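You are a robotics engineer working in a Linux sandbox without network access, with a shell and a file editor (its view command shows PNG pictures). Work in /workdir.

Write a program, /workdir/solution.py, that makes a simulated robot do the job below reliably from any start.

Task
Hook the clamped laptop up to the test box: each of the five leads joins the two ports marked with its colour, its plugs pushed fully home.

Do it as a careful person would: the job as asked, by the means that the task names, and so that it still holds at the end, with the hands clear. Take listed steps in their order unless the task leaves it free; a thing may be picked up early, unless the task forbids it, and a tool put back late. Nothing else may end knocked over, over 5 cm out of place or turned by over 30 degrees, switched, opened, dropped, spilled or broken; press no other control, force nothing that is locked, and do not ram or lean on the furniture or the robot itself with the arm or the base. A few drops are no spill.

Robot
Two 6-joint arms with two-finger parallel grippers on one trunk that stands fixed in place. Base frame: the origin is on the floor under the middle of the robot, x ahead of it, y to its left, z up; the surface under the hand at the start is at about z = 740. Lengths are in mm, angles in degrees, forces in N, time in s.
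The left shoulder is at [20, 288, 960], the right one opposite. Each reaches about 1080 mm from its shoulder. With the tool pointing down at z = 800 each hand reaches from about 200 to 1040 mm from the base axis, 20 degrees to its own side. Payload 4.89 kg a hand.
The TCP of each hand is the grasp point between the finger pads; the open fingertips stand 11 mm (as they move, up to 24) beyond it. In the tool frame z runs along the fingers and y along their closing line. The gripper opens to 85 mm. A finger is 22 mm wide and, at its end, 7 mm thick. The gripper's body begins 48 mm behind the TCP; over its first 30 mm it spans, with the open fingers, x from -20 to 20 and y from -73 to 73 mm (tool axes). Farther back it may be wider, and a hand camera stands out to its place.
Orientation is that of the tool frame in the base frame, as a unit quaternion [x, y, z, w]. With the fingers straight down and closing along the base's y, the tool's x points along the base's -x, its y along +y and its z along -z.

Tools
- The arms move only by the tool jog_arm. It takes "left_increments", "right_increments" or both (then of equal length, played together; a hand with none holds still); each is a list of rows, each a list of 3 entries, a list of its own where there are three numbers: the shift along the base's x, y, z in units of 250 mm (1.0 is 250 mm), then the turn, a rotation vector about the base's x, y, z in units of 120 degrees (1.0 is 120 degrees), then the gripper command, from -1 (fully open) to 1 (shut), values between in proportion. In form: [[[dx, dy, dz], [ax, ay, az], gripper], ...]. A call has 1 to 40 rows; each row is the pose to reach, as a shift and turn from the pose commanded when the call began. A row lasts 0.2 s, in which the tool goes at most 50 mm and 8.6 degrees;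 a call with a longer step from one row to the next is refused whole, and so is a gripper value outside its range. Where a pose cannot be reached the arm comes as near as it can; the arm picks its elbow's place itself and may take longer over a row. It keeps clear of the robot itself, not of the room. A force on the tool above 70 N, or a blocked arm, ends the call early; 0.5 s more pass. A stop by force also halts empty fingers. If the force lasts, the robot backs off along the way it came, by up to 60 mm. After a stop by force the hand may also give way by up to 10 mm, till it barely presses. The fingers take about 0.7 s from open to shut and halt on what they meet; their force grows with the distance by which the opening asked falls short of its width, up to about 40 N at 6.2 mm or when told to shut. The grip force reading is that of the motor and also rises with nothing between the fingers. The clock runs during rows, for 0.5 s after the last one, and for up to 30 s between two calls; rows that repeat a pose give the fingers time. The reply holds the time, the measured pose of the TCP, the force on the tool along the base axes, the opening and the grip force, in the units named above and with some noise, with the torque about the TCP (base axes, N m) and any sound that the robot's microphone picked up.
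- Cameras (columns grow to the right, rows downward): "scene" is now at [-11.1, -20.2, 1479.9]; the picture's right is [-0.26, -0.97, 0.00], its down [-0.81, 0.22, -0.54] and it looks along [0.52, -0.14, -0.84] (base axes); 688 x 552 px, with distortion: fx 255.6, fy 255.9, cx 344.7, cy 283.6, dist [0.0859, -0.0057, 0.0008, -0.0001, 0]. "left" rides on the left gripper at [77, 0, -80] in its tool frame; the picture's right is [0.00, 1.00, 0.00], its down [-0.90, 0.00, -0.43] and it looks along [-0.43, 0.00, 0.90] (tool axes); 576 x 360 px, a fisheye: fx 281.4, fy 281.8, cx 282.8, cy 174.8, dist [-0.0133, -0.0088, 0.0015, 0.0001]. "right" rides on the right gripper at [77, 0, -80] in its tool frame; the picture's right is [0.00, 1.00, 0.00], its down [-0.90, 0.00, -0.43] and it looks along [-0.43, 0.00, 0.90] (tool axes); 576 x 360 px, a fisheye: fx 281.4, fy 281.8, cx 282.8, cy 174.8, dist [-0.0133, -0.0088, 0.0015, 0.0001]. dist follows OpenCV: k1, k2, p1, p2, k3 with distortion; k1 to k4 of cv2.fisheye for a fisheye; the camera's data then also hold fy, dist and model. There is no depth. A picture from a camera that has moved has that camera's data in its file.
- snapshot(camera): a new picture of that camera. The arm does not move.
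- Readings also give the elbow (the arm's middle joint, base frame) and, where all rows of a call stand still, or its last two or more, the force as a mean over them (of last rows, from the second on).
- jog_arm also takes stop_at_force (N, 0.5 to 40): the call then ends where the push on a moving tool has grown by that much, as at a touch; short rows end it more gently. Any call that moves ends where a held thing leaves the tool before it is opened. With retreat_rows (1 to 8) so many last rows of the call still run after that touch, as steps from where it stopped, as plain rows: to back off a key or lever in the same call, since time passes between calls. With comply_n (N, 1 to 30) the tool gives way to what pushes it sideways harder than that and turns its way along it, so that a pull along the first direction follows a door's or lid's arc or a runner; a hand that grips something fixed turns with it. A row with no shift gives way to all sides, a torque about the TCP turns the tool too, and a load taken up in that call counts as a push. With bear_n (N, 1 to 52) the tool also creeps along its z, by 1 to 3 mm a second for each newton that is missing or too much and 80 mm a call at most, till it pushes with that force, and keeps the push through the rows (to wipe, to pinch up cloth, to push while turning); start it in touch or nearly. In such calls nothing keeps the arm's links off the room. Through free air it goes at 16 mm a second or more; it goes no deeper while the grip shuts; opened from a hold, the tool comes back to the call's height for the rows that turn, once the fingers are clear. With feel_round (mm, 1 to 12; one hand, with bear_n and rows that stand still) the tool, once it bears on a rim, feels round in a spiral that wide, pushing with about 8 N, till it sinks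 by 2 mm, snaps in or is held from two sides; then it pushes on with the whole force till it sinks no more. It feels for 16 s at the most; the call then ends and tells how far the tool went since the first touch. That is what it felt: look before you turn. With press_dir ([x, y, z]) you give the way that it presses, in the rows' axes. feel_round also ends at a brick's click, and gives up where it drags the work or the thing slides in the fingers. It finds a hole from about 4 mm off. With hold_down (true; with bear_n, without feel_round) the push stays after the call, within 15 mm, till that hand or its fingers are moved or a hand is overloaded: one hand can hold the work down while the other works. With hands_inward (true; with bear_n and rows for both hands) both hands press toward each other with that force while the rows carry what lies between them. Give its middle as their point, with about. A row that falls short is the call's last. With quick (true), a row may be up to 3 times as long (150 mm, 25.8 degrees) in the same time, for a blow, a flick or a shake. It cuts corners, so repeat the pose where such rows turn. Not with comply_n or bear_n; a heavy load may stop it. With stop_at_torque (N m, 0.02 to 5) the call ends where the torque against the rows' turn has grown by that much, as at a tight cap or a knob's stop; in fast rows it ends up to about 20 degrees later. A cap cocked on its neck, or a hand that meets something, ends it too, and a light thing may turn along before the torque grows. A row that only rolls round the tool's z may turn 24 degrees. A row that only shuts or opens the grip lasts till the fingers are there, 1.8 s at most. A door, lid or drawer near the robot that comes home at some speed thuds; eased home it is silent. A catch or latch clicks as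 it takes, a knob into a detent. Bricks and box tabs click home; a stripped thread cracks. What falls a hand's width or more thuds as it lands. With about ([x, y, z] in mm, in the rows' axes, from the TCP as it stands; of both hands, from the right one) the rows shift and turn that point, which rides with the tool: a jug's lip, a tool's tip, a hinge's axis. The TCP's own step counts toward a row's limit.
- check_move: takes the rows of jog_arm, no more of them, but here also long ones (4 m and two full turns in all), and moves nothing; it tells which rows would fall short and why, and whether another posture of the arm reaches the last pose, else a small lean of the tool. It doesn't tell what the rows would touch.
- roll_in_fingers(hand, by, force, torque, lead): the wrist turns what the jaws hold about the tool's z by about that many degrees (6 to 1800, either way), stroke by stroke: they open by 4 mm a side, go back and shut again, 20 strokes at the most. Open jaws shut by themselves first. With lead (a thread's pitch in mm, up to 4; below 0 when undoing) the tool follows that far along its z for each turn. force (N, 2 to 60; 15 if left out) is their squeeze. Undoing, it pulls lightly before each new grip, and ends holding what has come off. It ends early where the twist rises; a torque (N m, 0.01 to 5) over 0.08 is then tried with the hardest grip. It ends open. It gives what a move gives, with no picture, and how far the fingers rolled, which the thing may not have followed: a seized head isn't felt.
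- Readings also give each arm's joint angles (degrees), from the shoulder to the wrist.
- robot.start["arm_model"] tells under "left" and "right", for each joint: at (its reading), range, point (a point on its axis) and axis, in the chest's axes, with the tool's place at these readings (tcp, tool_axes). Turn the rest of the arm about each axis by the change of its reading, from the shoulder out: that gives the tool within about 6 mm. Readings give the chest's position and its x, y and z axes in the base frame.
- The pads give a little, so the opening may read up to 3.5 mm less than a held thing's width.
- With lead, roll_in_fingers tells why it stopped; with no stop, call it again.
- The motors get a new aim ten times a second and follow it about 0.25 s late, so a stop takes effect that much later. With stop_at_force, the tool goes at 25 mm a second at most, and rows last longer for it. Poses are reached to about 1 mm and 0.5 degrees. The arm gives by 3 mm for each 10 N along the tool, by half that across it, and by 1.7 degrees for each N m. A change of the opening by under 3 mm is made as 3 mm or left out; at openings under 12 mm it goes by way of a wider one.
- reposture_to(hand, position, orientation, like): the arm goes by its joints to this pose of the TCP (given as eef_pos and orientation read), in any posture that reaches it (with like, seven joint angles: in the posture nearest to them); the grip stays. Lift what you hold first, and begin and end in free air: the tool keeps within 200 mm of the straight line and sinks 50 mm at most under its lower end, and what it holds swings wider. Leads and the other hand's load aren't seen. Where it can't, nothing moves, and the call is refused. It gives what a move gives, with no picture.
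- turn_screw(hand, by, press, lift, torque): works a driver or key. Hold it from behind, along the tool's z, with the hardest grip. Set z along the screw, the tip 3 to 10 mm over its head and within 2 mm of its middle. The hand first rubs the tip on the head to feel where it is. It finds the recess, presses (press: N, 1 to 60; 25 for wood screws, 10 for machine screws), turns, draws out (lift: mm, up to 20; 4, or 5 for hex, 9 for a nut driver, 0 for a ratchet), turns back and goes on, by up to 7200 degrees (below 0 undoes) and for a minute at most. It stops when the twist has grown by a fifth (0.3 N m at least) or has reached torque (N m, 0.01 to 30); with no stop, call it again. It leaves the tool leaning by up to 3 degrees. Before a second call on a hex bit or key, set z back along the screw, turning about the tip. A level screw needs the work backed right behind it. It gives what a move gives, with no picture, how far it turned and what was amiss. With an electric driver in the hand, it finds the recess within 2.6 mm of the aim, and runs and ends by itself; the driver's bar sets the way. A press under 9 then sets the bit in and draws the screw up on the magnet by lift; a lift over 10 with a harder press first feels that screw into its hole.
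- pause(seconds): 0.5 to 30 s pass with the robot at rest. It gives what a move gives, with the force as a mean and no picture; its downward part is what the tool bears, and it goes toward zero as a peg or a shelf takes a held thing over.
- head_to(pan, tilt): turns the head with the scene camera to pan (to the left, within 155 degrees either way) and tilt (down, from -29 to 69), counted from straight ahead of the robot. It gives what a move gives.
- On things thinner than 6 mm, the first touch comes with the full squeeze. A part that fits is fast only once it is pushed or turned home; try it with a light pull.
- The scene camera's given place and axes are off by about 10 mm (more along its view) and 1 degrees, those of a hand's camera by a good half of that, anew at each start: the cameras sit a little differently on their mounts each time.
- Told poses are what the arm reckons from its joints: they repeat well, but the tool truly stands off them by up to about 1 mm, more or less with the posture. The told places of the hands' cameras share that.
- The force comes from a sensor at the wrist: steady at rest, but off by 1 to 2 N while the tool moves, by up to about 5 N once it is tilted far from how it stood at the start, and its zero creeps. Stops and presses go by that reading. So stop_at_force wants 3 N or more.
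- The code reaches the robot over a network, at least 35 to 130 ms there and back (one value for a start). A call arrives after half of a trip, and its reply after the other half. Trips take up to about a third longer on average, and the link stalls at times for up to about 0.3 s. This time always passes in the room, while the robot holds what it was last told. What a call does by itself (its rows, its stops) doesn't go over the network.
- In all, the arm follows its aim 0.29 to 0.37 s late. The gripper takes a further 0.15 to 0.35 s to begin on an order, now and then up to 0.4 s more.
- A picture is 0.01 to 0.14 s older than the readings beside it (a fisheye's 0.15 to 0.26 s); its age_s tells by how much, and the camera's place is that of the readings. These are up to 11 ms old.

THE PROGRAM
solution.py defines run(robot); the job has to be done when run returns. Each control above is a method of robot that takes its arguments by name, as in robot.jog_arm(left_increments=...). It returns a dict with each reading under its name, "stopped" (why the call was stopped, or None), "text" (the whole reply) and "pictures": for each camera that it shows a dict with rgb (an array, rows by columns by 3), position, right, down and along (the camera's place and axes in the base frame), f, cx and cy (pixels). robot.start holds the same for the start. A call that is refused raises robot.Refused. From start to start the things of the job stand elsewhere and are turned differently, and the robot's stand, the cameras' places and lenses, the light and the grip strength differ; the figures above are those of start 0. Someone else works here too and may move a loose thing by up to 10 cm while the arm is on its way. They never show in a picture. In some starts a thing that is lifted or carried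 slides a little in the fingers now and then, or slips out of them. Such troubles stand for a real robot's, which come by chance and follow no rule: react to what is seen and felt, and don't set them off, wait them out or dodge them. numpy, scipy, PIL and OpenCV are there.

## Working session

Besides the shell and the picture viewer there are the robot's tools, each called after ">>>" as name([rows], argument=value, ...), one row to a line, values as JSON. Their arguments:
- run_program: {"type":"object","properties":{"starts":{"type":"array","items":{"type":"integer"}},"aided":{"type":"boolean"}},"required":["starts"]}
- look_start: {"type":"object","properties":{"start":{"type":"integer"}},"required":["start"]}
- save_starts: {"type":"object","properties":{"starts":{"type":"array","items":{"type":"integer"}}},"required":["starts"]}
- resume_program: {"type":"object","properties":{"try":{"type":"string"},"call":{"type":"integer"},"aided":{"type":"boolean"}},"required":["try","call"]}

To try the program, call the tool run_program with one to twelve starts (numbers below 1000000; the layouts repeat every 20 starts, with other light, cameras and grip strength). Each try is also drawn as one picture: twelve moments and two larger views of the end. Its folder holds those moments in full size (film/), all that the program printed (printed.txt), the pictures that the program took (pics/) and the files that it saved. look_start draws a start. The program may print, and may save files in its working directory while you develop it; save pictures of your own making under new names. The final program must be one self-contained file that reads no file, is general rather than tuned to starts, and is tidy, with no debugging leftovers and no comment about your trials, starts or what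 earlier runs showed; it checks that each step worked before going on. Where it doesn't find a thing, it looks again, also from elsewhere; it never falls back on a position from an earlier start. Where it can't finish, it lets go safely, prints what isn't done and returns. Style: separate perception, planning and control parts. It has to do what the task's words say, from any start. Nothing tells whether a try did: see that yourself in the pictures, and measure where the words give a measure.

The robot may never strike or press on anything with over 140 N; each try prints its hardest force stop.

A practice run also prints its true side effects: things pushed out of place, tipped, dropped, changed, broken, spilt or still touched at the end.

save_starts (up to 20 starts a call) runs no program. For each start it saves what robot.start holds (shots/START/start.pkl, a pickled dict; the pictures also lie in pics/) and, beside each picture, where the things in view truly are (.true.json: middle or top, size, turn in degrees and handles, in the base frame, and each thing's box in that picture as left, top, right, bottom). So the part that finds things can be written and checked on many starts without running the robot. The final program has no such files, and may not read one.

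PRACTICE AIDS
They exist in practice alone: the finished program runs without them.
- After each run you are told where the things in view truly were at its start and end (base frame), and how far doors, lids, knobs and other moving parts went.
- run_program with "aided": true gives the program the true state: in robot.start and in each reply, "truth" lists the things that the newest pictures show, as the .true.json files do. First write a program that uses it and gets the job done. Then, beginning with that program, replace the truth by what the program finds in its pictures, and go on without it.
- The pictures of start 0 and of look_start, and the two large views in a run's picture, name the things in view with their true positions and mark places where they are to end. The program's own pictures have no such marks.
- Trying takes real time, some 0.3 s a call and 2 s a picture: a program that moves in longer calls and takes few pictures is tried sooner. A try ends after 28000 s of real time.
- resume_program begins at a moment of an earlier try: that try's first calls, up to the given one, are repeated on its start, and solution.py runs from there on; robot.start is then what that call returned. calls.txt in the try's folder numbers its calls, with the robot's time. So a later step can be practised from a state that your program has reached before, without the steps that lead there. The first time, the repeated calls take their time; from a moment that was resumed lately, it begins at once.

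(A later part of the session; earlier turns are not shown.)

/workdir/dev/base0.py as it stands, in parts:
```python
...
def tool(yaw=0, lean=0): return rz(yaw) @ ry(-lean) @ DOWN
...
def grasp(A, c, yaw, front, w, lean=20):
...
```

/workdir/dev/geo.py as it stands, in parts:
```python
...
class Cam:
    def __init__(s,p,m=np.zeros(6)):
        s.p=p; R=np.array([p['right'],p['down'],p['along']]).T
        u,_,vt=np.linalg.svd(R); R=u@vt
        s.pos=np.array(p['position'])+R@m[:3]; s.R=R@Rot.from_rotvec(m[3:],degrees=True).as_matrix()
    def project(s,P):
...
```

View /workdir/tmp/b.png

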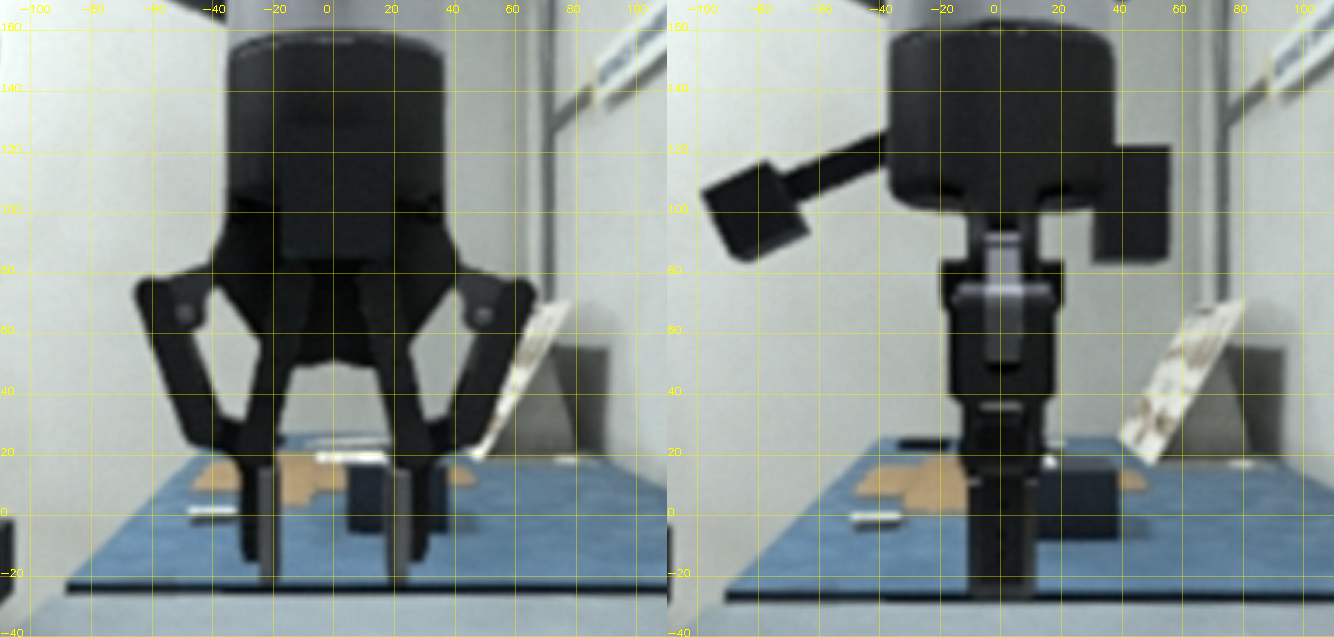

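View /workdir/tmp/a.png

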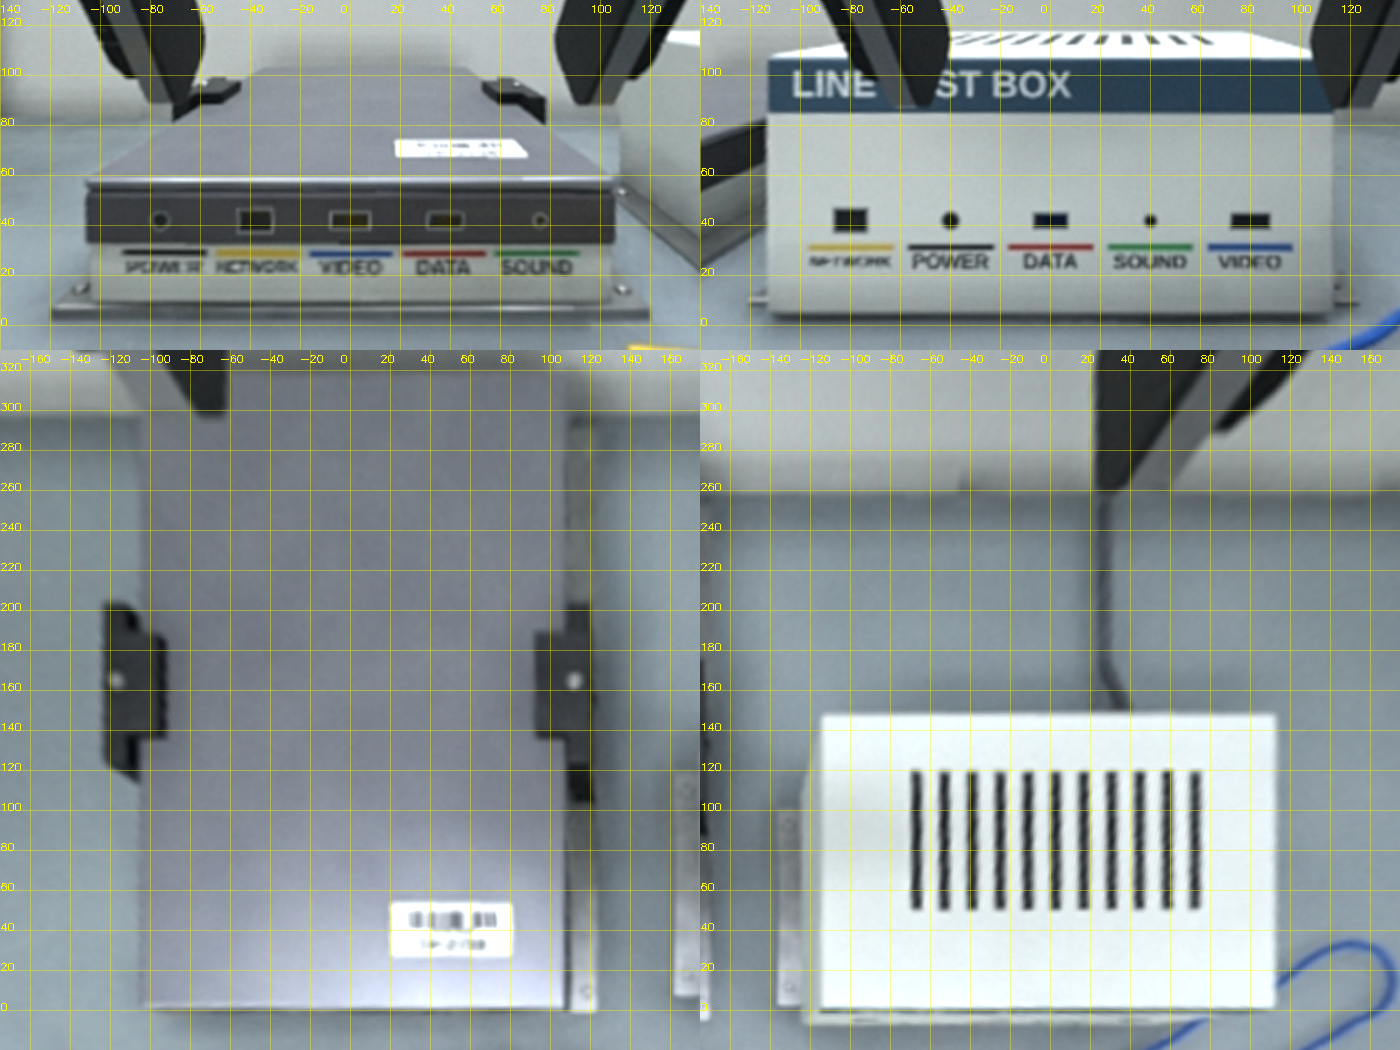

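```bash
cd /workdir; df -h . | tail -1; cat > dev/p0_head.py <<'E'
"""Hook the clamped laptop up to the test box with the five coloured leads.

Perception finds the two rows of ports, calibrates the hand cameras on them and
fits plug models to pictures. Planning picks the next plug, the hand and the
grasp. Control moves the arms, feels each plug home and checks every step.
Lengths are in mm, angles in degrees and forces in N, in the robot's base frame.
"""
from dataclasses import dataclass, field
from itertools import product

import cv2
import numpy as np
from scipy.ndimage import gaussian_filter1d
from scipy.optimize import least_squares, linear_sum_assignment
from scipy.spatial.transform import Rotation
from scipy.special import erf

# =============================================================================
# Geometry and the shapes of the things
# =============================================================================

UP = np.array([0.0, 0.0, 1.0])
NOMINAL_TABLE_Z = 740.0
PORT_HEIGHT = 42.0
RELIEF_LENGTH = 12.0
CAMERA_IN_TOOL = np.array([77.0, 0.0, -80.0])
CAMERA_TILT = 25.5
FULL_OPENING = 85.0
PAD_HALF_WIDTH = 11.0
PAD_THICKNESS = 7.0


def turn(axes, *angles):
    """Rotation matrix from intrinsic turns about the named axes."""
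    angles = angles if len(angles) > 1 else angles[0]
    return Rotation.from_euler(axes.upper(), angles, degrees=True).as_matrix()


def from_rotvec(vector):
    return Rotation.from_rotvec(vector, degrees=True).as_matrix()


def to_rotvec(matrix):
    return Rotation.from_matrix(matrix).as_rotvec(degrees=True)


def wrap(angle):
    return (angle + 180.0) % 360.0 - 180.0


def direction(heading):
    return np.array([np.cos(np.radians(heading)), np.sin(np.radians(heading)), 0.0])


def box_corners(xs, ys, zs):
    return np.array(list(product(xs, ys, zs)), float)


class Pose:
    """A frame: its origin p and its axes as the columns of R."""

    def __init__(self, p=(0.0, 0.0, 0.0), R=np.eye(3)):
        self.p, self.R = np.array(p, float), np.array(R, float)

    def __matmul__(self, other):
        return Pose(self.apply(other.p), self.R @ other.R)

    def apply(self, points):
        return np.asarray(points, float) @ self.R.T + self.p

    def local(self, points):
        return (np.asarray(points, float) - self.p) @ self.R

    def inverse(self):
        return Pose(-self.p @ self.R, self.R.T)

    def shifted(self, vector):
        return Pose(self.p + vector, self.R)

    def nudged(self, step):
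        """This frame after a shift and a turn, both in its own axes."""
        return self @ Pose(step[:3], from_rotvec(step[3:]))

    def offset_to(self, other):
        """The step for which nudged() gives the other frame."""
        return np.r_[self.local(other.p), to_rotvec(self.R.T @ other.R)]

    @property
    def heading(self):
        return np.degrees(np.arctan2(self.R[1, 0], self.R[0, 0]))


@dataclass(frozen=True)
class Lead:
    """A kind of lead. A plug's frame sits on the front of its body, x toward the tip."""
    name: str
    rgb: tuple
    is_round: bool
    length: float
    width: float
    height: float
    tip_length: float
    hole: tuple
    cable: float
    relief: tuple


LEADS = (
    Lead("yellow", (0.90, 0.72, 0.10), False, 28.0, 15.0, 13.0, 11.0, (12.9, 9.2), 5.4, (8.4, 6.4)),
    Lead("blue", (0.13, 0.33, 0.78), False, 28.0, 20.0, 11.0, 9.0, (15.2, 5.7), 5.0, (8.0, 6.0)),
    Lead("red", (0.78, 0.15, 0.15), False, 28.0, 16.0, 9.0, 9.0, (13.2, 5.7), 4.2, (7.4, 5.2)),
    Lead("green", (0.15, 0.60, 0.25), True, 28.0, 9.6, 9.6, 12.0, (4.7, 4.7), 3.6, (7.6, 4.4)),
    Lead("black", (0.10, 0.10, 0.10), True, 29.0, 11.0, 11.0, 9.0, (6.7, 6.7), 4.0, (8.0, 4.8)),
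)


@dataclass(frozen=True)
class Device:
    """The laptop or the box. Its frame sits on the middle port, x into the device.

    The looks are rectangles (y from, y to, other axis from, to, grey) painted in turn:
    top_look along x on its top, front_look by height over the table on its front.
    """
    name: str
    width: float
    depth: float
    height: float
    pitch: float
    bar_height: float
    top_look: tuple
    front_look: tuple


LAPTOP = Device(
    "laptop", 212.0, 320.0, 58.0, 38.0, 29.0,
    top_look=((-140, 140, -18, 250, 0.5), (-106, 106, 0, 250, 0.36), (-106, 106, -18, 0, 0.25),
              (-82, -20, 27, 54, 0.9), (92, 122, 135, 190, 0.15), (-122, -92, 135, 190, 0.15)),
    front_look=((-102, 102, 14, 40, 1.0), (-102, 102, 33, 40, 0.45)))
BOX = Device(
    "box", 226.0, 150.0, 107.0, 40.0, 31.0,
    top_look=((-140, 140, -36, 175, 0.55), (-113, 113, 0, 150, 1.0), (-113, 113, -18, 0, 0.25))
    + tuple((y - 2.5, y + 2.5, 50, 120, 0.2) for y in range(-73, 68, 14)),
    front_look=((-108, 108, 14, 52, 1.0),)
    + tuple((y - 4, y + 4, 39, 45, 0.2) for y in range(-80, 81, 40)))
DEVICES = (LAPTOP, BOX)


def port_offsets(device):
    """The five ports in the device's frame, from left to right."""
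    return np.array([[0.0, (2 - i) * device.pitch, 0.0] for i in range(5)])


def finger_reach(opening):
    """How far the fingertips stand beyond the TCP."""
    return np.interp(opening, [0, 20, 36, 50, 65, 85], [24.0, 23.8, 22.6, 20.8, 17.6, 11.0])


def hand_boxes(opening):
    """Boxes (x range, y range, z range) in the tool frame that enclose the hand."""
    half, tip = opening / 2, finger_reach(opening)
    knuckle = 64.0 + 9.0 * opening / FULL_OPENING
    elbow = min(half + 32.0, knuckle)
    finger = [((-11, 11), (half, half + PAD_THICKNESS), (tip - 38, tip)),
              ((-11, 11), (half + PAD_THICKNESS, half + 13), (tip - 40, tip - 8)),
              ((-15, 15), (half * 0.7, half + 17), (tip - 52, tip - 36)),
              ((-18, 18), (half * 0.5, elbow), (-45, tip - 44)),
              ((-20, 20), (0, (elbow + knuckle) / 2 + 3), (-60, -45)),
              ((-20, 20), (0, knuckle), (-100, -60))]
    mirrored = [(xs, (-ys[1], -ys[0]), zs) for xs, ys, zs in finger]
    body = [((-40, 40), (-40, 40), (-200, -98)), ((-58, -30), (-19, 19), (-123, -82)),
            ((62, 100), (-16, 16), (-118, -82))]
    return finger + mirrored + body


E
cat > dev/p1_view.py <<'E'
# =============================================================================
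# Perception
# =============================================================================

class View:
    """A picture with its camera. mount corrects the told place of the camera."""

    def __init__(self, picture, mount=np.zeros(6), tool=None, opening=None):
        self.picture, self.tool, self.opening = picture, tool, opening
        u, _, vt = np.linalg.svd(np.array([picture[k] for k in ("right", "down", "along")]).T)
        self.pose = Pose(picture["position"], u @ vt).nudged(mount)
        self.focal = np.array([picture["f"], picture.get("fy", picture["f"])])
        self.centre = np.array([picture["cx"], picture["cy"]])
        self.size = np.array(picture["rgb"].shape[1::-1])
        self._cache = {}

    def project(self, points):
        q = self.pose.local(points)
        k = self.picture.get("dist", np.zeros(5))
        if self.picture.get("model") == "fisheye":
            radius = np.hypot(q[..., 0], q[..., 1]) + 1e-9
            angle = np.arctan2(radius, q[..., 2])
            bent = angle * np.polyval([k[3], k[2], k[1], k[0], 1.0], angle ** 2)
            flat = q[..., :2] * (bent / radius)[..., None]
        else:
            x, y = (q[..., i] / np.maximum(q[..., 2], 1.0) for i in (0, 1))
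            r2 = x * x + y * y
            gain = np.polyval([k[4], k[1], k[0], 1.0], np.minimum(r2, 4.0))
            flat = np.stack([x * gain + 2 * k[2] * x * y + k[3] * (r2 + 2 * x * x),
                             y * gain + 2 * k[3] * x * y + k[2] * (r2 + 2 * y * y)], -1)
        return flat * self.focal + self.centre

    def sample(self, image, points):
        """Values of a picture-sized image at a grid of points in the room."""
        return read_pixels(image, self.project(points))

    def _cached(self, key, make):
        if key not in self._cache:
            self._cache[key] = make()
        return self._cache[key]

    @property
    def rgb(self):
        """The picture scaled so that its typical grey is (1, 1, 1)."""
        def balance():
            rgb = self.picture["rgb"].astype(np.float32)
            pixels = rgb[::3, ::3].reshape(-1, 3)
            high, low = pixels.max(1), pixels.min(1)
            grey = (high > 0.45 * np.percentile(high, 85)) & (low > 0.6 * high)
            return rgb / np.maximum(np.median(pixels[grey] if grey.any() else pixels, 0), 1.0)
        return self._cached("rgb", balance)

    @property
    def grey(self):
        return self._cached("grey", lambda: self.rgb.mean(2))

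    @property
    def clear(self):
        """1 where the picture shows the room, 0 on the hand and outside the lens's circle."""
        def outline():
            rows, cols = np.indices(self.size[::-1])
            mask = np.ones(rows.shape, np.uint8)
            if self.tool is not None:
                mask[np.hypot(cols - self.centre[0], rows - self.centre[1]) > 278] = 0
                for ranges in hand_boxes(self.opening)[:12]:
                    steps = [np.linspace(low, high, 3) for low, high in ranges]
                    pixels = self.project(self.tool.apply(box_corners(*steps)))
                    cv2.fillConvexPoly(mask, cv2.convexHull(np.round(pixels).astype(np.int32)), 0)
            return mask.astype(np.float32)
        return self._cached("clear", outline)

    def tint(self, lead):
        """How much of the lead's colour each pixel holds; it mixes linearly across an edge."""
        def measure():
            r, g, b = np.moveaxis(self.rgb, 2, 0)
            return {"yellow": lambda: np.minimum(r, g) - b - 0.6 * np.abs(r - 1.25 * g),
                    "red": lambda: r - np.maximum(g, b) - 1.5 * np.abs(g - b),
                    "green": lambda: g - np.maximum(r, b),
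                    "blue": lambda: b - np.maximum(r, g),
                    "black": lambda: -np.maximum(np.maximum(r, g), b)}[lead.name]()
        return self._cached(("tint", lead.name), measure)

    def likeness(self, lead):
        """From 0 to 1: how surely each pixel shows the lead, whatever the shade."""
        def measure():
            bright = self.rgb.max(2)
            if lead.name != "black":
                return np.clip((self.tint(lead) / (bright + 0.25) - 0.07) / 0.13, 0, 1)
            disc = cv2.getStructuringElement(cv2.MORPH_ELLIPSE, (45, 45))
            greyest = cv2.GaussianBlur(np.minimum(self.rgb.min(2), 1.3), (0, 0), 1.0)
            ground = cv2.morphologyEx(greyest, cv2.MORPH_CLOSE, disc)
            return np.clip((0.72 - bright / (ground + 0.02)) / 0.22, 0, 1)
        return self._cached(("likeness", lead.name), measure)


def read_pixels(image, pixels):
    pixels = np.clip(pixels, -10, 5000).astype(np.float32)
    return cv2.remap(image, pixels[..., 0], pixels[..., 1], cv2.INTER_LINEAR)


def plane_grid(pose, xs, ys):
    """Points of a frame's xy plane: rows run along xs, columns along ys."""
    x, y = np.meshgrid(xs, ys, indexing="ij")
    return pose.apply(np.stack([x, y, np.zeros_like(x)], -1))


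def paint(rectangles, step):
    """Draws rectangles over the first one. Returns the image and its row and column values."""
    y0, y1, a0, a1, _ = rectangles[0]
    rows, cols = np.arange(a0, a1, step / 3), np.arange(y0, y1, step / 3)
    image = np.zeros((len(rows), len(cols)), np.float32)
    for y0, y1, a0, a1, grey in rectangles:
        image[np.ix_((rows >= a0) & (rows < a1), (cols >= y0) & (cols < y1))] = grey
    return cv2.GaussianBlur(image, (0, 0), 2.5)[::3, ::3], rows[::3], cols[::3]


def best_match(image, template):
    _, score, _, (col, row) = cv2.minMaxLoc(cv2.matchTemplate(image, template, cv2.TM_CCOEFF_NORMED))
    return score, row, col


# ---- The devices and their ports --------------------------------------------

def find_device(view, device):
    """Rough frame of a device from its top in a scene picture, or None."""
    step = 3.0
    template, rows, cols = paint(device.top_look, step)
    xs, ys = np.arange(300, 1150, step), np.arange(-750, 750, step)
    best_score, best = 0.55, None
    for yaw in range(-24, 25, 3):
        plane = Pose([0, 0, NOMINAL_TABLE_Z + device.height], turn("z", yaw))
        score, row, col = best_match(view.sample(view.grey, plane_grid(plane, xs, ys)), template)
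        if score > best_score:
            front = [xs[row] - rows[0], ys[col] - cols[0], PORT_HEIGHT - device.height]
            best_score, best = score, plane @ Pose(front)
    return best


def front_plane(frame):
    """The frame whose x runs up a device's front from the table, y along it."""
    return frame @ Pose([0, 0, -PORT_HEIGHT], turn("y", -90))


def align_front(view, device, guess, reach):
    """Frame under which a device's front fits this one hand picture, or None."""
    step, bar = 0.8, device.bar_height
    labels = []
    for y in port_offsets(device)[:, 1]:
        half = device.pitch / 2 - 2.5
        labels += [(y - half, y + half, bar - 1.3, bar + 1.3, 0.3),
                   (y - 13, y + 13, bar - 8.5, bar - 3, 0.6)]
    template, rows, cols = paint(device.front_look + tuple(labels), step)
    heights = np.arange(rows[0] - reach, rows[-1] + reach, step)
    ys = np.arange(cols[0] - reach, cols[-1] + reach, step)
    darkest = view.rgb.min(2)

    def attempt(frame):
        image = view.sample(darkest, plane_grid(front_plane(frame), heights, ys))
        score, row, col = best_match(image, template)
        return score, frame @ Pose([0, ys[col] - cols[0], heights[row] - rows[0]])

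    score, frame = attempt(guess)
    for size in (4.0, 2.0, 1.0, 0.5):
        for _ in range(4):
            steps = [sign * size * np.eye(6)[axis] * scale
                     for axis, scale in ((0, 2.5), (5, 1.0), (3, 0.3)) for sign in (-1, 1)]
            new_score, new_frame = max((attempt(frame.nudged(s)) for s in steps), key=lambda t: t[0])
            if new_score <= score:
                break
            score, frame = new_score, new_frame
    return frame if score > 0.6 else None


def bar_mismatch(view, device, frame):
    """For each port and lead, how unlike the lead's colour the port's mark is."""
    wanted = np.log(np.array([lead.rgb for lead in LEADS]) + 0.25)
    costs = []
    for y in port_offsets(device)[:, 1]:
        grid = plane_grid(front_plane(frame), device.bar_height + np.arange(-1.5, 1.6, 0.5),
                          y + np.arange(-12, 13.0))
        strips = view.sample(view.rgb, grid).mean(1)
        shade = np.log(strips[np.argmin(strips.min(1))] + 0.05)
        hue_error = (shade - shade.mean()) - 0.75 * (wanted - wanted.mean(1, keepdims=True))
        costs.append((hue_error ** 2).sum(1))
    return np.array(costs)


def hole_cover(u, v, size, is_round, blur):
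    """Share of a blurred hole at the places u, v from its middle."""
    if is_round:
        radius = np.hypot(u, v) + 1e-6
        sigma = np.hypot(blur[0] * u, blur[1] * v) / radius + 1e-6
        return 0.5 + 0.5 * erf((size[0] / 2 - radius) / sigma / np.sqrt(2))
    across, upward = (erf((s / 2 - a) / b / np.sqrt(2)) + erf((s / 2 + a) / b / np.sqrt(2))
                      for a, s, b in zip((u, v), size, blur))
    return across * upward / 4


def measure_hole(view, port, lead):
    """Pixel of the middle of a port's framed hole near the given frame, or None."""
    size = np.array(lead.hole)
    u, v = np.meshgrid(np.arange(-size[0] / 2 - 3.5, size[0] / 2 + 3.6, 0.4),
                       np.arange(-size[1] / 2 - 2.4, size[1] / 2 + 2.5, 0.4))
    patch = np.stack([np.zeros_like(u), u, v], -1)
    if view.sample(view.clear, port.apply(patch * 1.3)).min() < 1:
        return None
    pixels = view.project(port.apply([[0, 0, 0], [0, 1, 0], [0, 0, 1]]))
    blur = np.linalg.norm(np.linalg.inv((pixels[1:] - pixels[0]).T), axis=1)
    basis = np.stack([np.ones_like(u), u, v, hole_cover(u, v, size, lead.is_round, blur),
                      hole_cover(u, v, size + 1.4, lead.is_round, blur)], -1).reshape(-1, 5)
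    inverse = np.linalg.pinv(basis)

    def misfit(shift):
        values = view.sample(view.grey, port.apply(patch + [0, *shift])).ravel()
        weights = inverse @ values
        left = basis @ weights - values
        trend = basis[:, :3] @ np.linalg.lstsq(basis[:, :3], values, rcond=None)[0] - values
        return left @ left / (trend @ trend + 1e-9) + (weights[3] > 0)

    shift = np.array(min(product(np.arange(-3, 3.1, 1.0), np.arange(-2.4, 2.5, 0.8)), key=misfit))
    for step in (0.5, 0.3, 0.2):
        for axis in np.eye(2) * step:
            before, here, after = misfit(shift - axis), misfit(shift), misfit(shift + axis)
            bend = max(before + after - 2 * here, 1e-9)
            shift = shift + axis * np.clip((before - after) / (2 * bend), -1.5, 1.5)
    return view.project(port.apply([0, *shift])) if misfit(shift) < 0.35 else None


class Survey:
    """What one hand has measured of the ports, together with its camera's mount."""

    def __init__(self, frames):
        self.frames = dict(frames)
        self.guesses = dict(frames)
        self.mount = np.zeros(6)
        self.mismatch = {device: np.zeros((5, 5)) for device in DEVICES}
        self.sightings = []
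        self.error = np.inf

    def order(self, device):
        """The leads that belong in the device's ports, from left to right."""
        return [LEADS[i] for i in linear_sum_assignment(self.mismatch[device])[1]]

    def port(self, device, lead):
        return self.frames[device] @ Pose(port_offsets(device)[self.order(device).index(lead)])

    @property
    def table_z(self):
        return np.mean([frame.p[2] for frame in self.frames.values()]) - PORT_HEIGHT

    def seen(self, device):
        return sum(sighting[0] is device for sighting in self.sightings)

    def add(self, view, device):
        """Takes in a picture of a device's front. Returns whether it showed the ports."""
        frame = align_front(view, device, self.frames[device], 14 if self.seen(device) else 40)
        if frame is None:
            return False
        self.mismatch[device] += bar_mismatch(view, device, frame)
        offsets = port_offsets(device)
        pixels = [measure_hole(view, frame @ Pose(offset), lead)
                  for offset, lead in zip(offsets, self.order(device))]
        found = [i for i, pixel in enumerate(pixels) if pixel is not None]
        if len(found) < 3:
            return False
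        self.sightings.append((device, view.picture, offsets[found], np.array([pixels[i] for i in found])))
        self._adjust()
        return True

    def _adjust(self):
        """Fits the mount and both devices to all sightings."""
        def unpack(x):
            return {device: self.guesses[device].nudged([*x[i:i + 3], 0, 0, x[i + 3]])
                    for device, i in zip(DEVICES, (6, 10))}

        def pixel_errors(x):
            frames = unpack(x)
            return np.concatenate([(View(picture, x[:6]).project(frames[device].apply(offsets)) - pixels).ravel()
                                   for device, picture, offsets, pixels in self.sightings])

        spread = np.array([5, 5, 5, 0.8, 0.8, 0.8] + [40, 40, 4, 8] * 2)
        x = least_squares(lambda x: np.r_[pixel_errors(x), 0.3 * x / spread], np.zeros(14)).x
        x = least_squares(lambda x: np.r_[pixel_errors(x), 0.3 * x / spread], x, loss="cauchy", f_scale=0.5).x
        self.mount, self.frames = x[:6], unpack(x)
        self.error = np.median(np.abs(pixel_errors(x)))


def find_table_edge(view, frame):
    """Distance from the ports' plane to the table's near edge, from a scene picture."""
    distances = np.arange(150, 600, 2.0)
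    plane = frame @ Pose([0, 0, -PORT_HEIGHT])
    profile = np.median(view.sample(view.grey, plane_grid(plane, -distances, np.arange(-200, 200, 4.0))), 1)
    dark = np.flatnonzero(profile < 0.62 * np.median(profile[:40]))
    return distances[dark[0]] if len(dark) else distances[-1]


E
cat > dev/lib.py <<'E'
import glob, os, pickle, sys
_d=os.path.dirname(os.path.abspath(__file__))
exec(compile(''.join(open(f).read() for f in sorted(glob.glob(_d+'/p[0-9]*.py'))),'all','exec'))
np.set_printoptions(precision=2,suppress=True,linewidth=180)
def tool_of(r,side): return Pose(r[side+'_eef_pos'],Rotation.from_quat(r[side+'_orientation']).as_matrix())
E
cat > tmp/t1.py <<'E'
import sys,time; sys.path.insert(0,'dev')
from lib import *
for s in range(20):
    d=pickle.load(open(f'shots/{s}/start.pkl','rb')); v=View(d['pictures']['scene'])
    t=time.time(); f=[find_device(v,D) for D in DEVICES]
    mid=Pose((f[0].p+f[1].p)/2,f[0].R)
    print(s,[(x.p.round(),round(x.heading)) if x else None for x in f],(f[0].p-f[1].p).round(),find_table_edge(v,mid),round(time.time()-t,2))
    if s==0: F=dict(zip(DEVICES,f))
L=pickle.load(open('runs/004_start0/log.pkl','rb'))
for side in ('left','right'):
    S=Survey(F)
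    for t,s,p,r in L:
        if s!=side or t not in ('box','laptop'): continue
        t0=time.time(); ok=S.add(View(p,S.mount,tool_of(r,s),r[s+'_opening']),BOX if t=='box' else LAPTOP)
        print(t,ok,len(S.sightings[-1][2]),S.mount,[f.p for f in S.frames.values()],round(S.error,2),round(time.time()-t0,1))
    for D in DEVICES: print([l.name for l in S.order(D)]); print(S.mismatch[D])
E
python3 tmp/t1.py
```

```text
/dev/vda        252G  1.6G   80G   2% /
0 [(array([555.,  62., 782.]), 0), (array([ 552., -238.,  782.]), 0)] [  3. 300.   0.] 362.0 0.48
1 [(array([660., 239., 782.]), 0), (array([660., -58., 782.]), 0)] [  0. 297.   0.] 358.0 0.39
2 [(array([585.,  77., 782.]), 0), (array([ 585., -211.,  782.]), 0)] [  0. 288.   0.] 346.0 0.38Traceback (most recent call last):
  File "/workdir/tmp/t1.py", line 6, in <module>
    mid=Pose((f[0].p+f[1].p)/2,f[0].R)
              ^^^^^^
AttributeError: 'NoneType' object has no attribute 'p'
```

```bash
cd /workdir; cat > tmp/t0.py <<'E'
import sys,time; sys.path.insert(0,'dev')
from lib import *
ims=[]
for s in range(20):
    d=pickle.load(open(f'shots/{s}/start.pkl','rb')); view=View(d['pictures']['scene'])
    out=[]
    for device in DEVICES:
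        step=3.
        template, rows, cols = paint(device.top_look, step)
        xs, ys = np.arange(300, 1150, step), np.arange(-750, 750, step)
        plane = Pose([0, 0, NOMINAL_TABLE_Z + device.height])
        im=view.sample(view.grey, plane_grid(plane, xs, ys))
        M=cv2.matchTemplate(im,template,cv2.TM_CCOEFF_NORMED)
        sc,r,c=best_match(im,template); M[max(0,r-15):r+15,max(0,c-15):c+15]=0
        out.append((round(sc,2),round(float(M.max()),2),xs[r]-rows[0],ys[c]-cols[0]))
        if device is LAPTOP: ims.append(im[r:r+template.shape[0],c:c+template.shape[1]]); T=template
    print(s,*[tuple(map(float,o)) for o in out])
ims.append(T*1.5)
cv2.imwrite('tmp/a.png',cv2.resize(np.vstack([np.hstack(ims[i:i+7]) for i in (0,7,14)])[::-1,::-1]*150,None,fx=2,fy=2))
E
python3 tmp/t0.py
```

```text
0 (0.64, 0.31, 555.0, 62.0) (0.89, 0.54, 552.0, -238.0)
1 (0.59, 0.33, 660.0, 239.0) (0.94, 0.55, 660.0, -58.0)
2 (0.66, 0.3, 585.0, 77.0) (0.85, 0.54, 585.0, -211.0)
3 (0.52, 0.38, 636.0, 257.0) (0.87, 0.53, 636.0, -49.0)
4 (0.65, 0.3, 582.0, 68.0) (0.89, 0.54, 588.0, -226.0)
5 (0.64, 0.32, 606.0, 116.0) (0.91, 0.54, 609.0, -178.0)
6 (0.64, 0.29, 558.0, 95.0) (0.91, 0.57, 564.0, -202.0)
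7 (0.6, 0.3, 669.0, 77.0) (0.95, 0.58, 669.0, -220.0)
8 (0.61, 0.39, 585.0, 239.0) (0.94, 0.55, 591.0, -55.0)
9 (0.53, 0.32, 672.0, 176.0) (0.84, 0.52, 675.0, -127.0)
10 (0.58, 0.28, 597.0, 113.0) (0.9, 0.57, 600.0, -184.0)
11 (0.6, 0.31, 612.0, 131.0) (0.89, 0.53, 609.0, -166.0)
12 (0.6, 0.39, 588.0, 191.0) (0.91, 0.55, 588.0, -100.0)
13 (0.67, 0.32, 588.0, 125.0) (0.91, 0.56, 591.0, -166.0)
14 (0.62, 0.3, 669.0, 170.0) (0.9, 0.57, 675.0, -130.0)
15 (0.57, 0.38, 633.0, 230.0) (0.9, 0.55, 633.0, -70.0)
16 (0.65, 0.29, 570.0, 83.0) (0.91, 0.55, 570.0, -211.0)
17 (0.6, 0.32, 600.0, 89.0) (0.91, 0.54, 600.0, -205.0)
18 (0.68, 0.37, 579.0, 125.0) (0.85, 0.52, 576.0, -157.0)
19 (0.64, 0.37, 531.0, 197.0) (0.84, 0.5, 528.0, -91.0)[ WARN:0@0.963] global loadsave.cpp:1063 imwrite_ Unsupported depth image for selected encoder is fallbacked to CV_8U.
```

View /workdir/tmp/a.png

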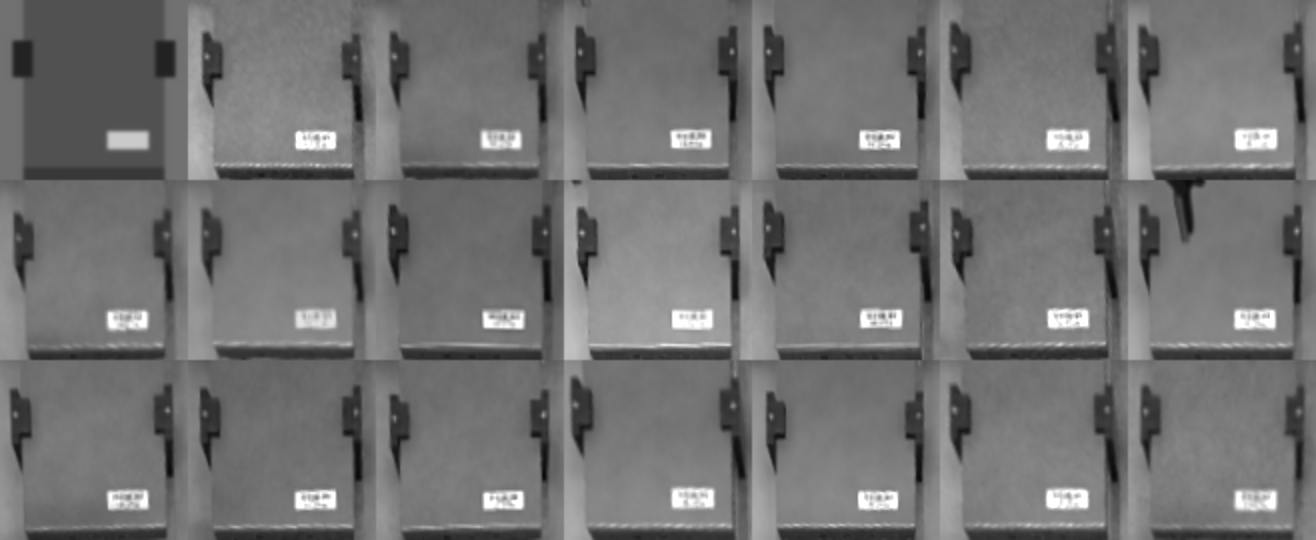

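```bash
cd /workdir; python3 - <<'E'
import re
s=open('dev/p0_head.py').read()
s=s.replace("""(-106, 106, 0, 250, 0.36), (-106, 106, -18, 0, 0.25),
              (-82, -20, 27, 54, 0.9), (92, 122, 135, 190, 0.15), (-122, -92, 135, 190, 0.15)),""","""(-106, 106, 0, 250, 0.45), (-106, 106, -18, -2, 0.22),
              (-82, -20, 27, 54, 0.95), (92, 122, 135, 190, 0.2), (-122, -92, 135, 190, 0.2)),""")
open('dev/p0_head.py','w').write(s)
s=open('dev/p1_view.py').read()
s=s.replace("best_score, best = 0.55, None","best_score, best = 0.5, None")
open('dev/p1_view.py','w').write(s)
E
python3 tmp/t0.py 2>/dev/null | cut -c1-16 | tr '\n' ' '; python3 tmp/t1.py
```

```text
0 (0.79, 0.32, 5 1 (0.74, 0.32, 6 2 (0.76, 0.32, 5 3 (0.68, 0.31, 6 4 (0.79, 0.32, 5 5 (0.79, 0.34, 6 6 (0.78, 0.33, 5 7 (0.71, 0.32, 6 8 (0.76, 0.32, 5 9 (0.7, 0.32, 67 10 (0.73, 0.32,  11 (0.76, 0.32,  12 (0.75, 0.31,  13 (0.79, 0.33,  14 (0.75, 0.3, 6 15 (0.72, 0.32,  16 (0.79, 0.33,  17 (0.75, 0.34,  18 (0.77, 0.33,  19 (0.75, 0.29,  0 [(array([555.,  62., 782.]), 0), (array([ 552., -238.,  782.]), 0)] [  3. 300.   0.] 362.0 0.38
1 [(array([660., 239., 782.]), 0), (array([660., -58., 782.]), 0)] [  0. 297.   0.] 358.0 0.37
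2 [(array([585.,  77., 782.]), 0), (array([ 585., -211.,  782.]), 0)] [  0. 288.   0.] 346.0 0.33
3 [(array([636., 252., 782.]), 3), (array([636., -49., 782.]), 0)] [ -0. 301.   0.] 372.0 0.37
4 [(array([582.,  68., 782.]), 0), (array([ 588., -226.,  782.]), 0)] [ -6. 294.   0.] 354.0 0.34
5 [(array([606., 116., 782.]), 0), (array([ 609., -178.,  782.]), 0)] [ -3. 294.   0.] 356.0 0.39
6 [(array([558.,  95., 782.]), 0), (array([ 564., -206.,  782.]), 3)] [ -6. 301.   0.] 358.0 0.41
7 [(array([669.,  77., 782.]), 0), (array([ 669., -220.,  782.]), 0)] [  0. 297.   0.] 358.0 0.53
8 [(array([585., 239., 782.]), 0), (array([591., -55., 782.]), 0)] [ -6. 294.   0.] 352.0 0.48
9 [(array([672., 173., 782.]), 0), (array([ 675., -127.,  782.]), 0)] [ -3. 300.   0.] 366.0 0.54
10 [(array([597., 110., 782.]), 0), (array([ 600., -184.,  782.]), 0)] [ -3. 294.   0.] 358.0 0.48
11 [(array([612., 131., 782.]), 0), (array([ 609., -166.,  782.]), 0)] [  3. 297.   0.] 358.0 0.49
12 [(array([588., 191., 782.]), 0), (array([ 588., -100.,  782.]), 0)] [  0. 291.   0.] 346.0 0.41
13 [(array([588., 125., 782.]), 0), (array([ 592., -168.,  782.]), 3)] [ -4. 293.   0.] 348.0 0.51
14 [(array([669., 170., 782.]), 0), (array([ 675., -130.,  782.]), 0)] [ -6. 300.   0.] 366.0 0.47
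15 [(array([633., 230., 782.]), 0), (array([633., -70., 782.]), 0)] [  0. 300.   0.] 366.0 0.52
16 [(array([570.,  83., 782.]), 0), (array([ 570., -211.,  782.]), 0)] [  0. 294.   0.] 356.0 0.46
17 [(array([600.,  89., 782.]), 0), (array([ 600., -205.,  782.]), 0)] [  0. 294.   0.] 356.0 0.47
18 [(array([579., 128., 782.]), 0), (array([ 576., -157.,  782.]), 0)] [  3. 285.   0.] 340.0 0.45
19 [(array([531., 197., 782.]), 0), (array([528., -91., 782.]), 0)] [  3. 288.   0.] 344.0 0.49
laptop True 5 [-0.12 -1.96  2.06  0.19 -0.33 -0.32] [array([550.6 ,  70.24, 783.85]), array([ 552., -238.,  782.])] 0.05 0.2
laptop True 4 [ 3.65 -2.05  3.99 -0.73  0.07 -0.25] [array([554.49,  75.63, 784.75]), array([ 552., -238.,  782.])] 0.08 0.2
laptop True 4 [ 3.48 -1.1   4.19 -0.4   0.22 -0.62] [array([554.49,  76.04, 784.12]), array([ 552., -238.,  782.])] 0.09 0.2
laptop True 5 [ 2.73 -3.23  6.29 -0.41  0.43 -0.8 ] [array([554.43,  76.01, 781.2 ]), array([ 552., -238.,  782.])] 0.07 0.2
laptop False 5 [ 2.73 -3.23  6.29 -0.41  0.43 -0.8 ] [array([554.43,  76.01, 781.2 ]), array([ 552., -238.,  782.])] 0.07 0.2
laptop True 5 [ 2.46 -3.33  6.21 -0.47  0.49 -0.87] [array([554.38,  75.95, 781.41]), array([ 552., -238.,  782.])] 0.07 0.3
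laptop True 5 [ 2.26 -2.76  6.15 -0.33  0.5  -0.94] [array([554.4 ,  75.76, 781.4 ]), array([ 552., -238.,  782.])] 0.09 0.2
laptop True 5 [ 2.37 -2.58  6.15 -0.28  0.47 -0.9 ] [array([554.42,  75.78, 781.41]), array([ 552., -238.,  782.])] 0.08 0.3
laptop True 5 [ 2.49 -2.62  6.16 -0.28  0.46 -0.93] [array([554.34,  75.88, 781.44]), array([ 552., -238.,  782.])] 0.1 0.2
laptop True 5 [ 2.35 -2.71  6.15 -0.29  0.48 -0.92] [array([554.27,  75.79, 781.46]), array([ 552., -238.,  782.])] 0.11 0.3
box True 5 [ 2.36 -2.71  6.15 -0.29  0.48 -0.92] [array([554.27,  75.78, 781.46]), array([ 554.25, -219.16,  781.44])] 0.1 0.4
box True 4 [ 2.36 -2.77  6.12 -0.3   0.51 -0.92] [array([554.24,  75.89, 781.45]), array([ 554.21, -218.98,  781.63])] 0.11 0.3
box True 5 [ 2.42 -2.71  6.15 -0.29  0.52 -0.94] [array([554.26,  75.98, 781.47]), array([ 554.28, -218.8 ,  781.44])] 0.09 0.3
box True 5 [ 2.38 -2.69  6.16 -0.29  0.53 -0.92] [array([554.27,  75.98, 781.48]), array([ 554.34, -218.86,  781.38])] 0.09 0.3
box True 5 [ 2.46 -2.67  6.18 -0.29  0.51 -0.91] [array([554.29,  75.98, 781.48]), array([ 554.34, -218.86,  781.4 ])] 0.09 0.3
box True 5 [ 2.5  -2.78  6.2  -0.31  0.49 -0.92] [array([554.29,  75.97, 781.45]), array([ 554.33, -218.91,  781.43])] 0.1 0.3
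box True 5 [ 2.67 -2.85  6.12 -0.35  0.45 -0.9 ] [array([554.29,  76.01, 781.53]), array([ 554.35, -218.91,  781.55])] 0.11 0.3
box True 5 [ 2.85 -2.87  6.14 -0.36  0.4  -0.87] [array([554.3 ,  76.01, 781.52]), array([ 554.37, -218.94,  781.56])] 0.11 0.3
box True 5 [ 2.82 -2.88  6.15 -0.36  0.39 -0.86] [array([554.31,  75.97, 781.52]), array([ 554.4 , -219.  ,  781.52])] 0.11 0.4
box True 5 [ 2.74 -2.92  6.12 -0.37  0.4  -0.87] [array([554.29,  75.9 , 781.52]), array([ 554.38, -219.07,  781.55])] 0.11 0.4
['black', 'yellow', 'blue', 'red', 'green']
[[4.39 3.01 3.26 1.65 0.01]
 [0.97 9.39 2.06 3.83 2.12]
 [9.11 0.84 6.69 2.24 0.88]
 [2.69 8.23 0.59 5.53 1.75]
 [4.03 3.65 5.19 0.53 0.58]]
['yellow', 'black', 'red', 'green', 'blue']
[[ 0.7   9.55  1.92  3.78  2.1 ]
 [ 4.41  2.99  3.29  1.63  0.01]
 [ 2.74  8.34  0.42  5.76  1.8 ]
 [ 4.53  3.27  5.77  0.34  0.63]
 [10.13  0.54  7.56  2.42  1.19]]
laptop True 5 [-0.18 -0.21  0.27  0.02 -0.23 -0.21] [array([552.43,  73.98, 782.22]), array([ 552., -238.,  782.])] 0.06 0.2
laptop True 4 [ 0.97 -0.51  1.2  -0.51 -0.05 -0.14] [array([554.35,  75.87, 782.77]), array([ 552., -238.,  782.])] 0.09 0.2
laptop True 5 [ 1.08 -0.72  0.91 -0.55 -0.14 -0.33] [array([554.22,  75.56, 782.85]), array([ 552., -238.,  782.])] 0.07 0.2
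laptop True 5 [ 1.01 -1.61  1.83 -0.55 -0.13 -0.38] [array([554.16,  75.54, 781.67]), array([ 552., -238.,  782.])] 0.07 0.2
laptop True 3 [ 1.11 -1.59  1.36 -0.7  -0.15 -0.37] [array([554.14,  75.55, 782.41]), array([ 552., -238.,  782.])] 0.09 0.2
laptop True 4 [ 1.31 -1.36  1.48 -0.62 -0.2  -0.33] [array([554.14,  75.55, 782.29]), array([ 552., -238.,  782.])] 0.07 0.2
laptop True 5 [ 1.29 -2.01  1.57 -0.76 -0.16 -0.39] [array([554.11,  75.68, 782.14]), array([ 552., -238.,  782.])] 0.09 0.3
laptop True 5 [ 1.64 -1.47  1.55 -0.61 -0.26 -0.3 ] [array([554.16,  75.66, 782.13]), array([ 552., -238.,  782.])] 0.1 0.2
laptop True 4 [ 1.59 -1.54  1.55 -0.61 -0.25 -0.32] [array([554.11,  75.64, 782.07]), array([ 552., -238.,  782.])] 0.09 0.3
laptop True 5 [ 1.64 -1.68  1.57 -0.63 -0.26 -0.33] [array([554.07,  75.68, 781.98]), array([ 552., -238.,  782.])] 0.09 0.3
box True 5 [ 1.64 -1.68  1.57 -0.63 -0.26 -0.33] [array([554.07,  75.68, 781.98]), array([ 554.36, -219.32,  782.24])] 0.09 0.4
box True 4 [ 1.68 -1.67  1.59 -0.63 -0.26 -0.34] [array([554.08,  75.7 , 781.99]), array([ 554.61, -219.3 ,  782.06])] 0.09 0.3
box True 5 [ 1.69 -1.69  1.6  -0.64 -0.25 -0.34] [array([554.1 ,  75.76, 782.  ]), array([ 554.55, -219.24,  782.11])] 0.08 0.3
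box True 5 [ 1.75 -1.8   1.68 -0.65 -0.27 -0.33] [array([554.08,  75.75, 781.9 ]), array([ 554.62, -219.23,  781.86])] 0.1 0.4
box True 5 [ 1.71 -1.8   1.65 -0.67 -0.26 -0.34] [array([554.1 ,  75.75, 781.97]), array([ 554.55, -219.24,  781.98])] 0.09 0.3
box True 5 [ 1.62 -1.73  1.61 -0.66 -0.23 -0.34] [array([554.1 ,  75.74, 782.02]), array([ 554.52, -219.21,  782.04])] 0.1 0.3
box True 5 [ 1.66 -1.72  1.62 -0.66 -0.24 -0.33] [array([554.12,  75.76, 782.03]), array([ 554.5 , -219.21,  782.09])] 0.09 0.3
box True 5 [ 1.66 -1.66  1.61 -0.64 -0.24 -0.33] [array([554.12,  75.76, 782.04]), array([ 554.51, -219.21,  782.08])] 0.09 0.3
box True 5 [ 1.63 -1.75  1.61 -0.64 -0.23 -0.34] [array([554.07,  75.75, 781.95]), array([ 554.41, -219.19,  782.02])] 0.09 0.3
box True 5 [ 1.62 -1.75  1.62 -0.64 -0.23 -0.35] [array([554.08,  75.76, 781.95]), array([ 554.41, -219.18,  782.02])] 0.09 0.4
['black', 'yellow', 'blue', 'red', 'green']
[[ 4.32  3.06  3.26  1.61  0.01]
 [ 0.66 11.15  2.33  4.63  3.  ]
 [10.19  0.68  7.63  2.52  1.29]
 [ 2.71  9.7   0.43  6.7   2.5 ]
 [ 4.15  3.89  5.69  0.49  0.84]]
['yellow', 'black', 'red', 'green', 'blue']
[[ 0.59 10.39  2.16  4.13  2.55]
 [ 4.49  2.93  3.36  1.61  0.01]
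 [ 2.8   9.75  0.28  6.93  2.53]
 [ 4.77  3.42  6.5   0.2   0.92]
 [11.66  0.33  8.93  2.8   1.77]]
```

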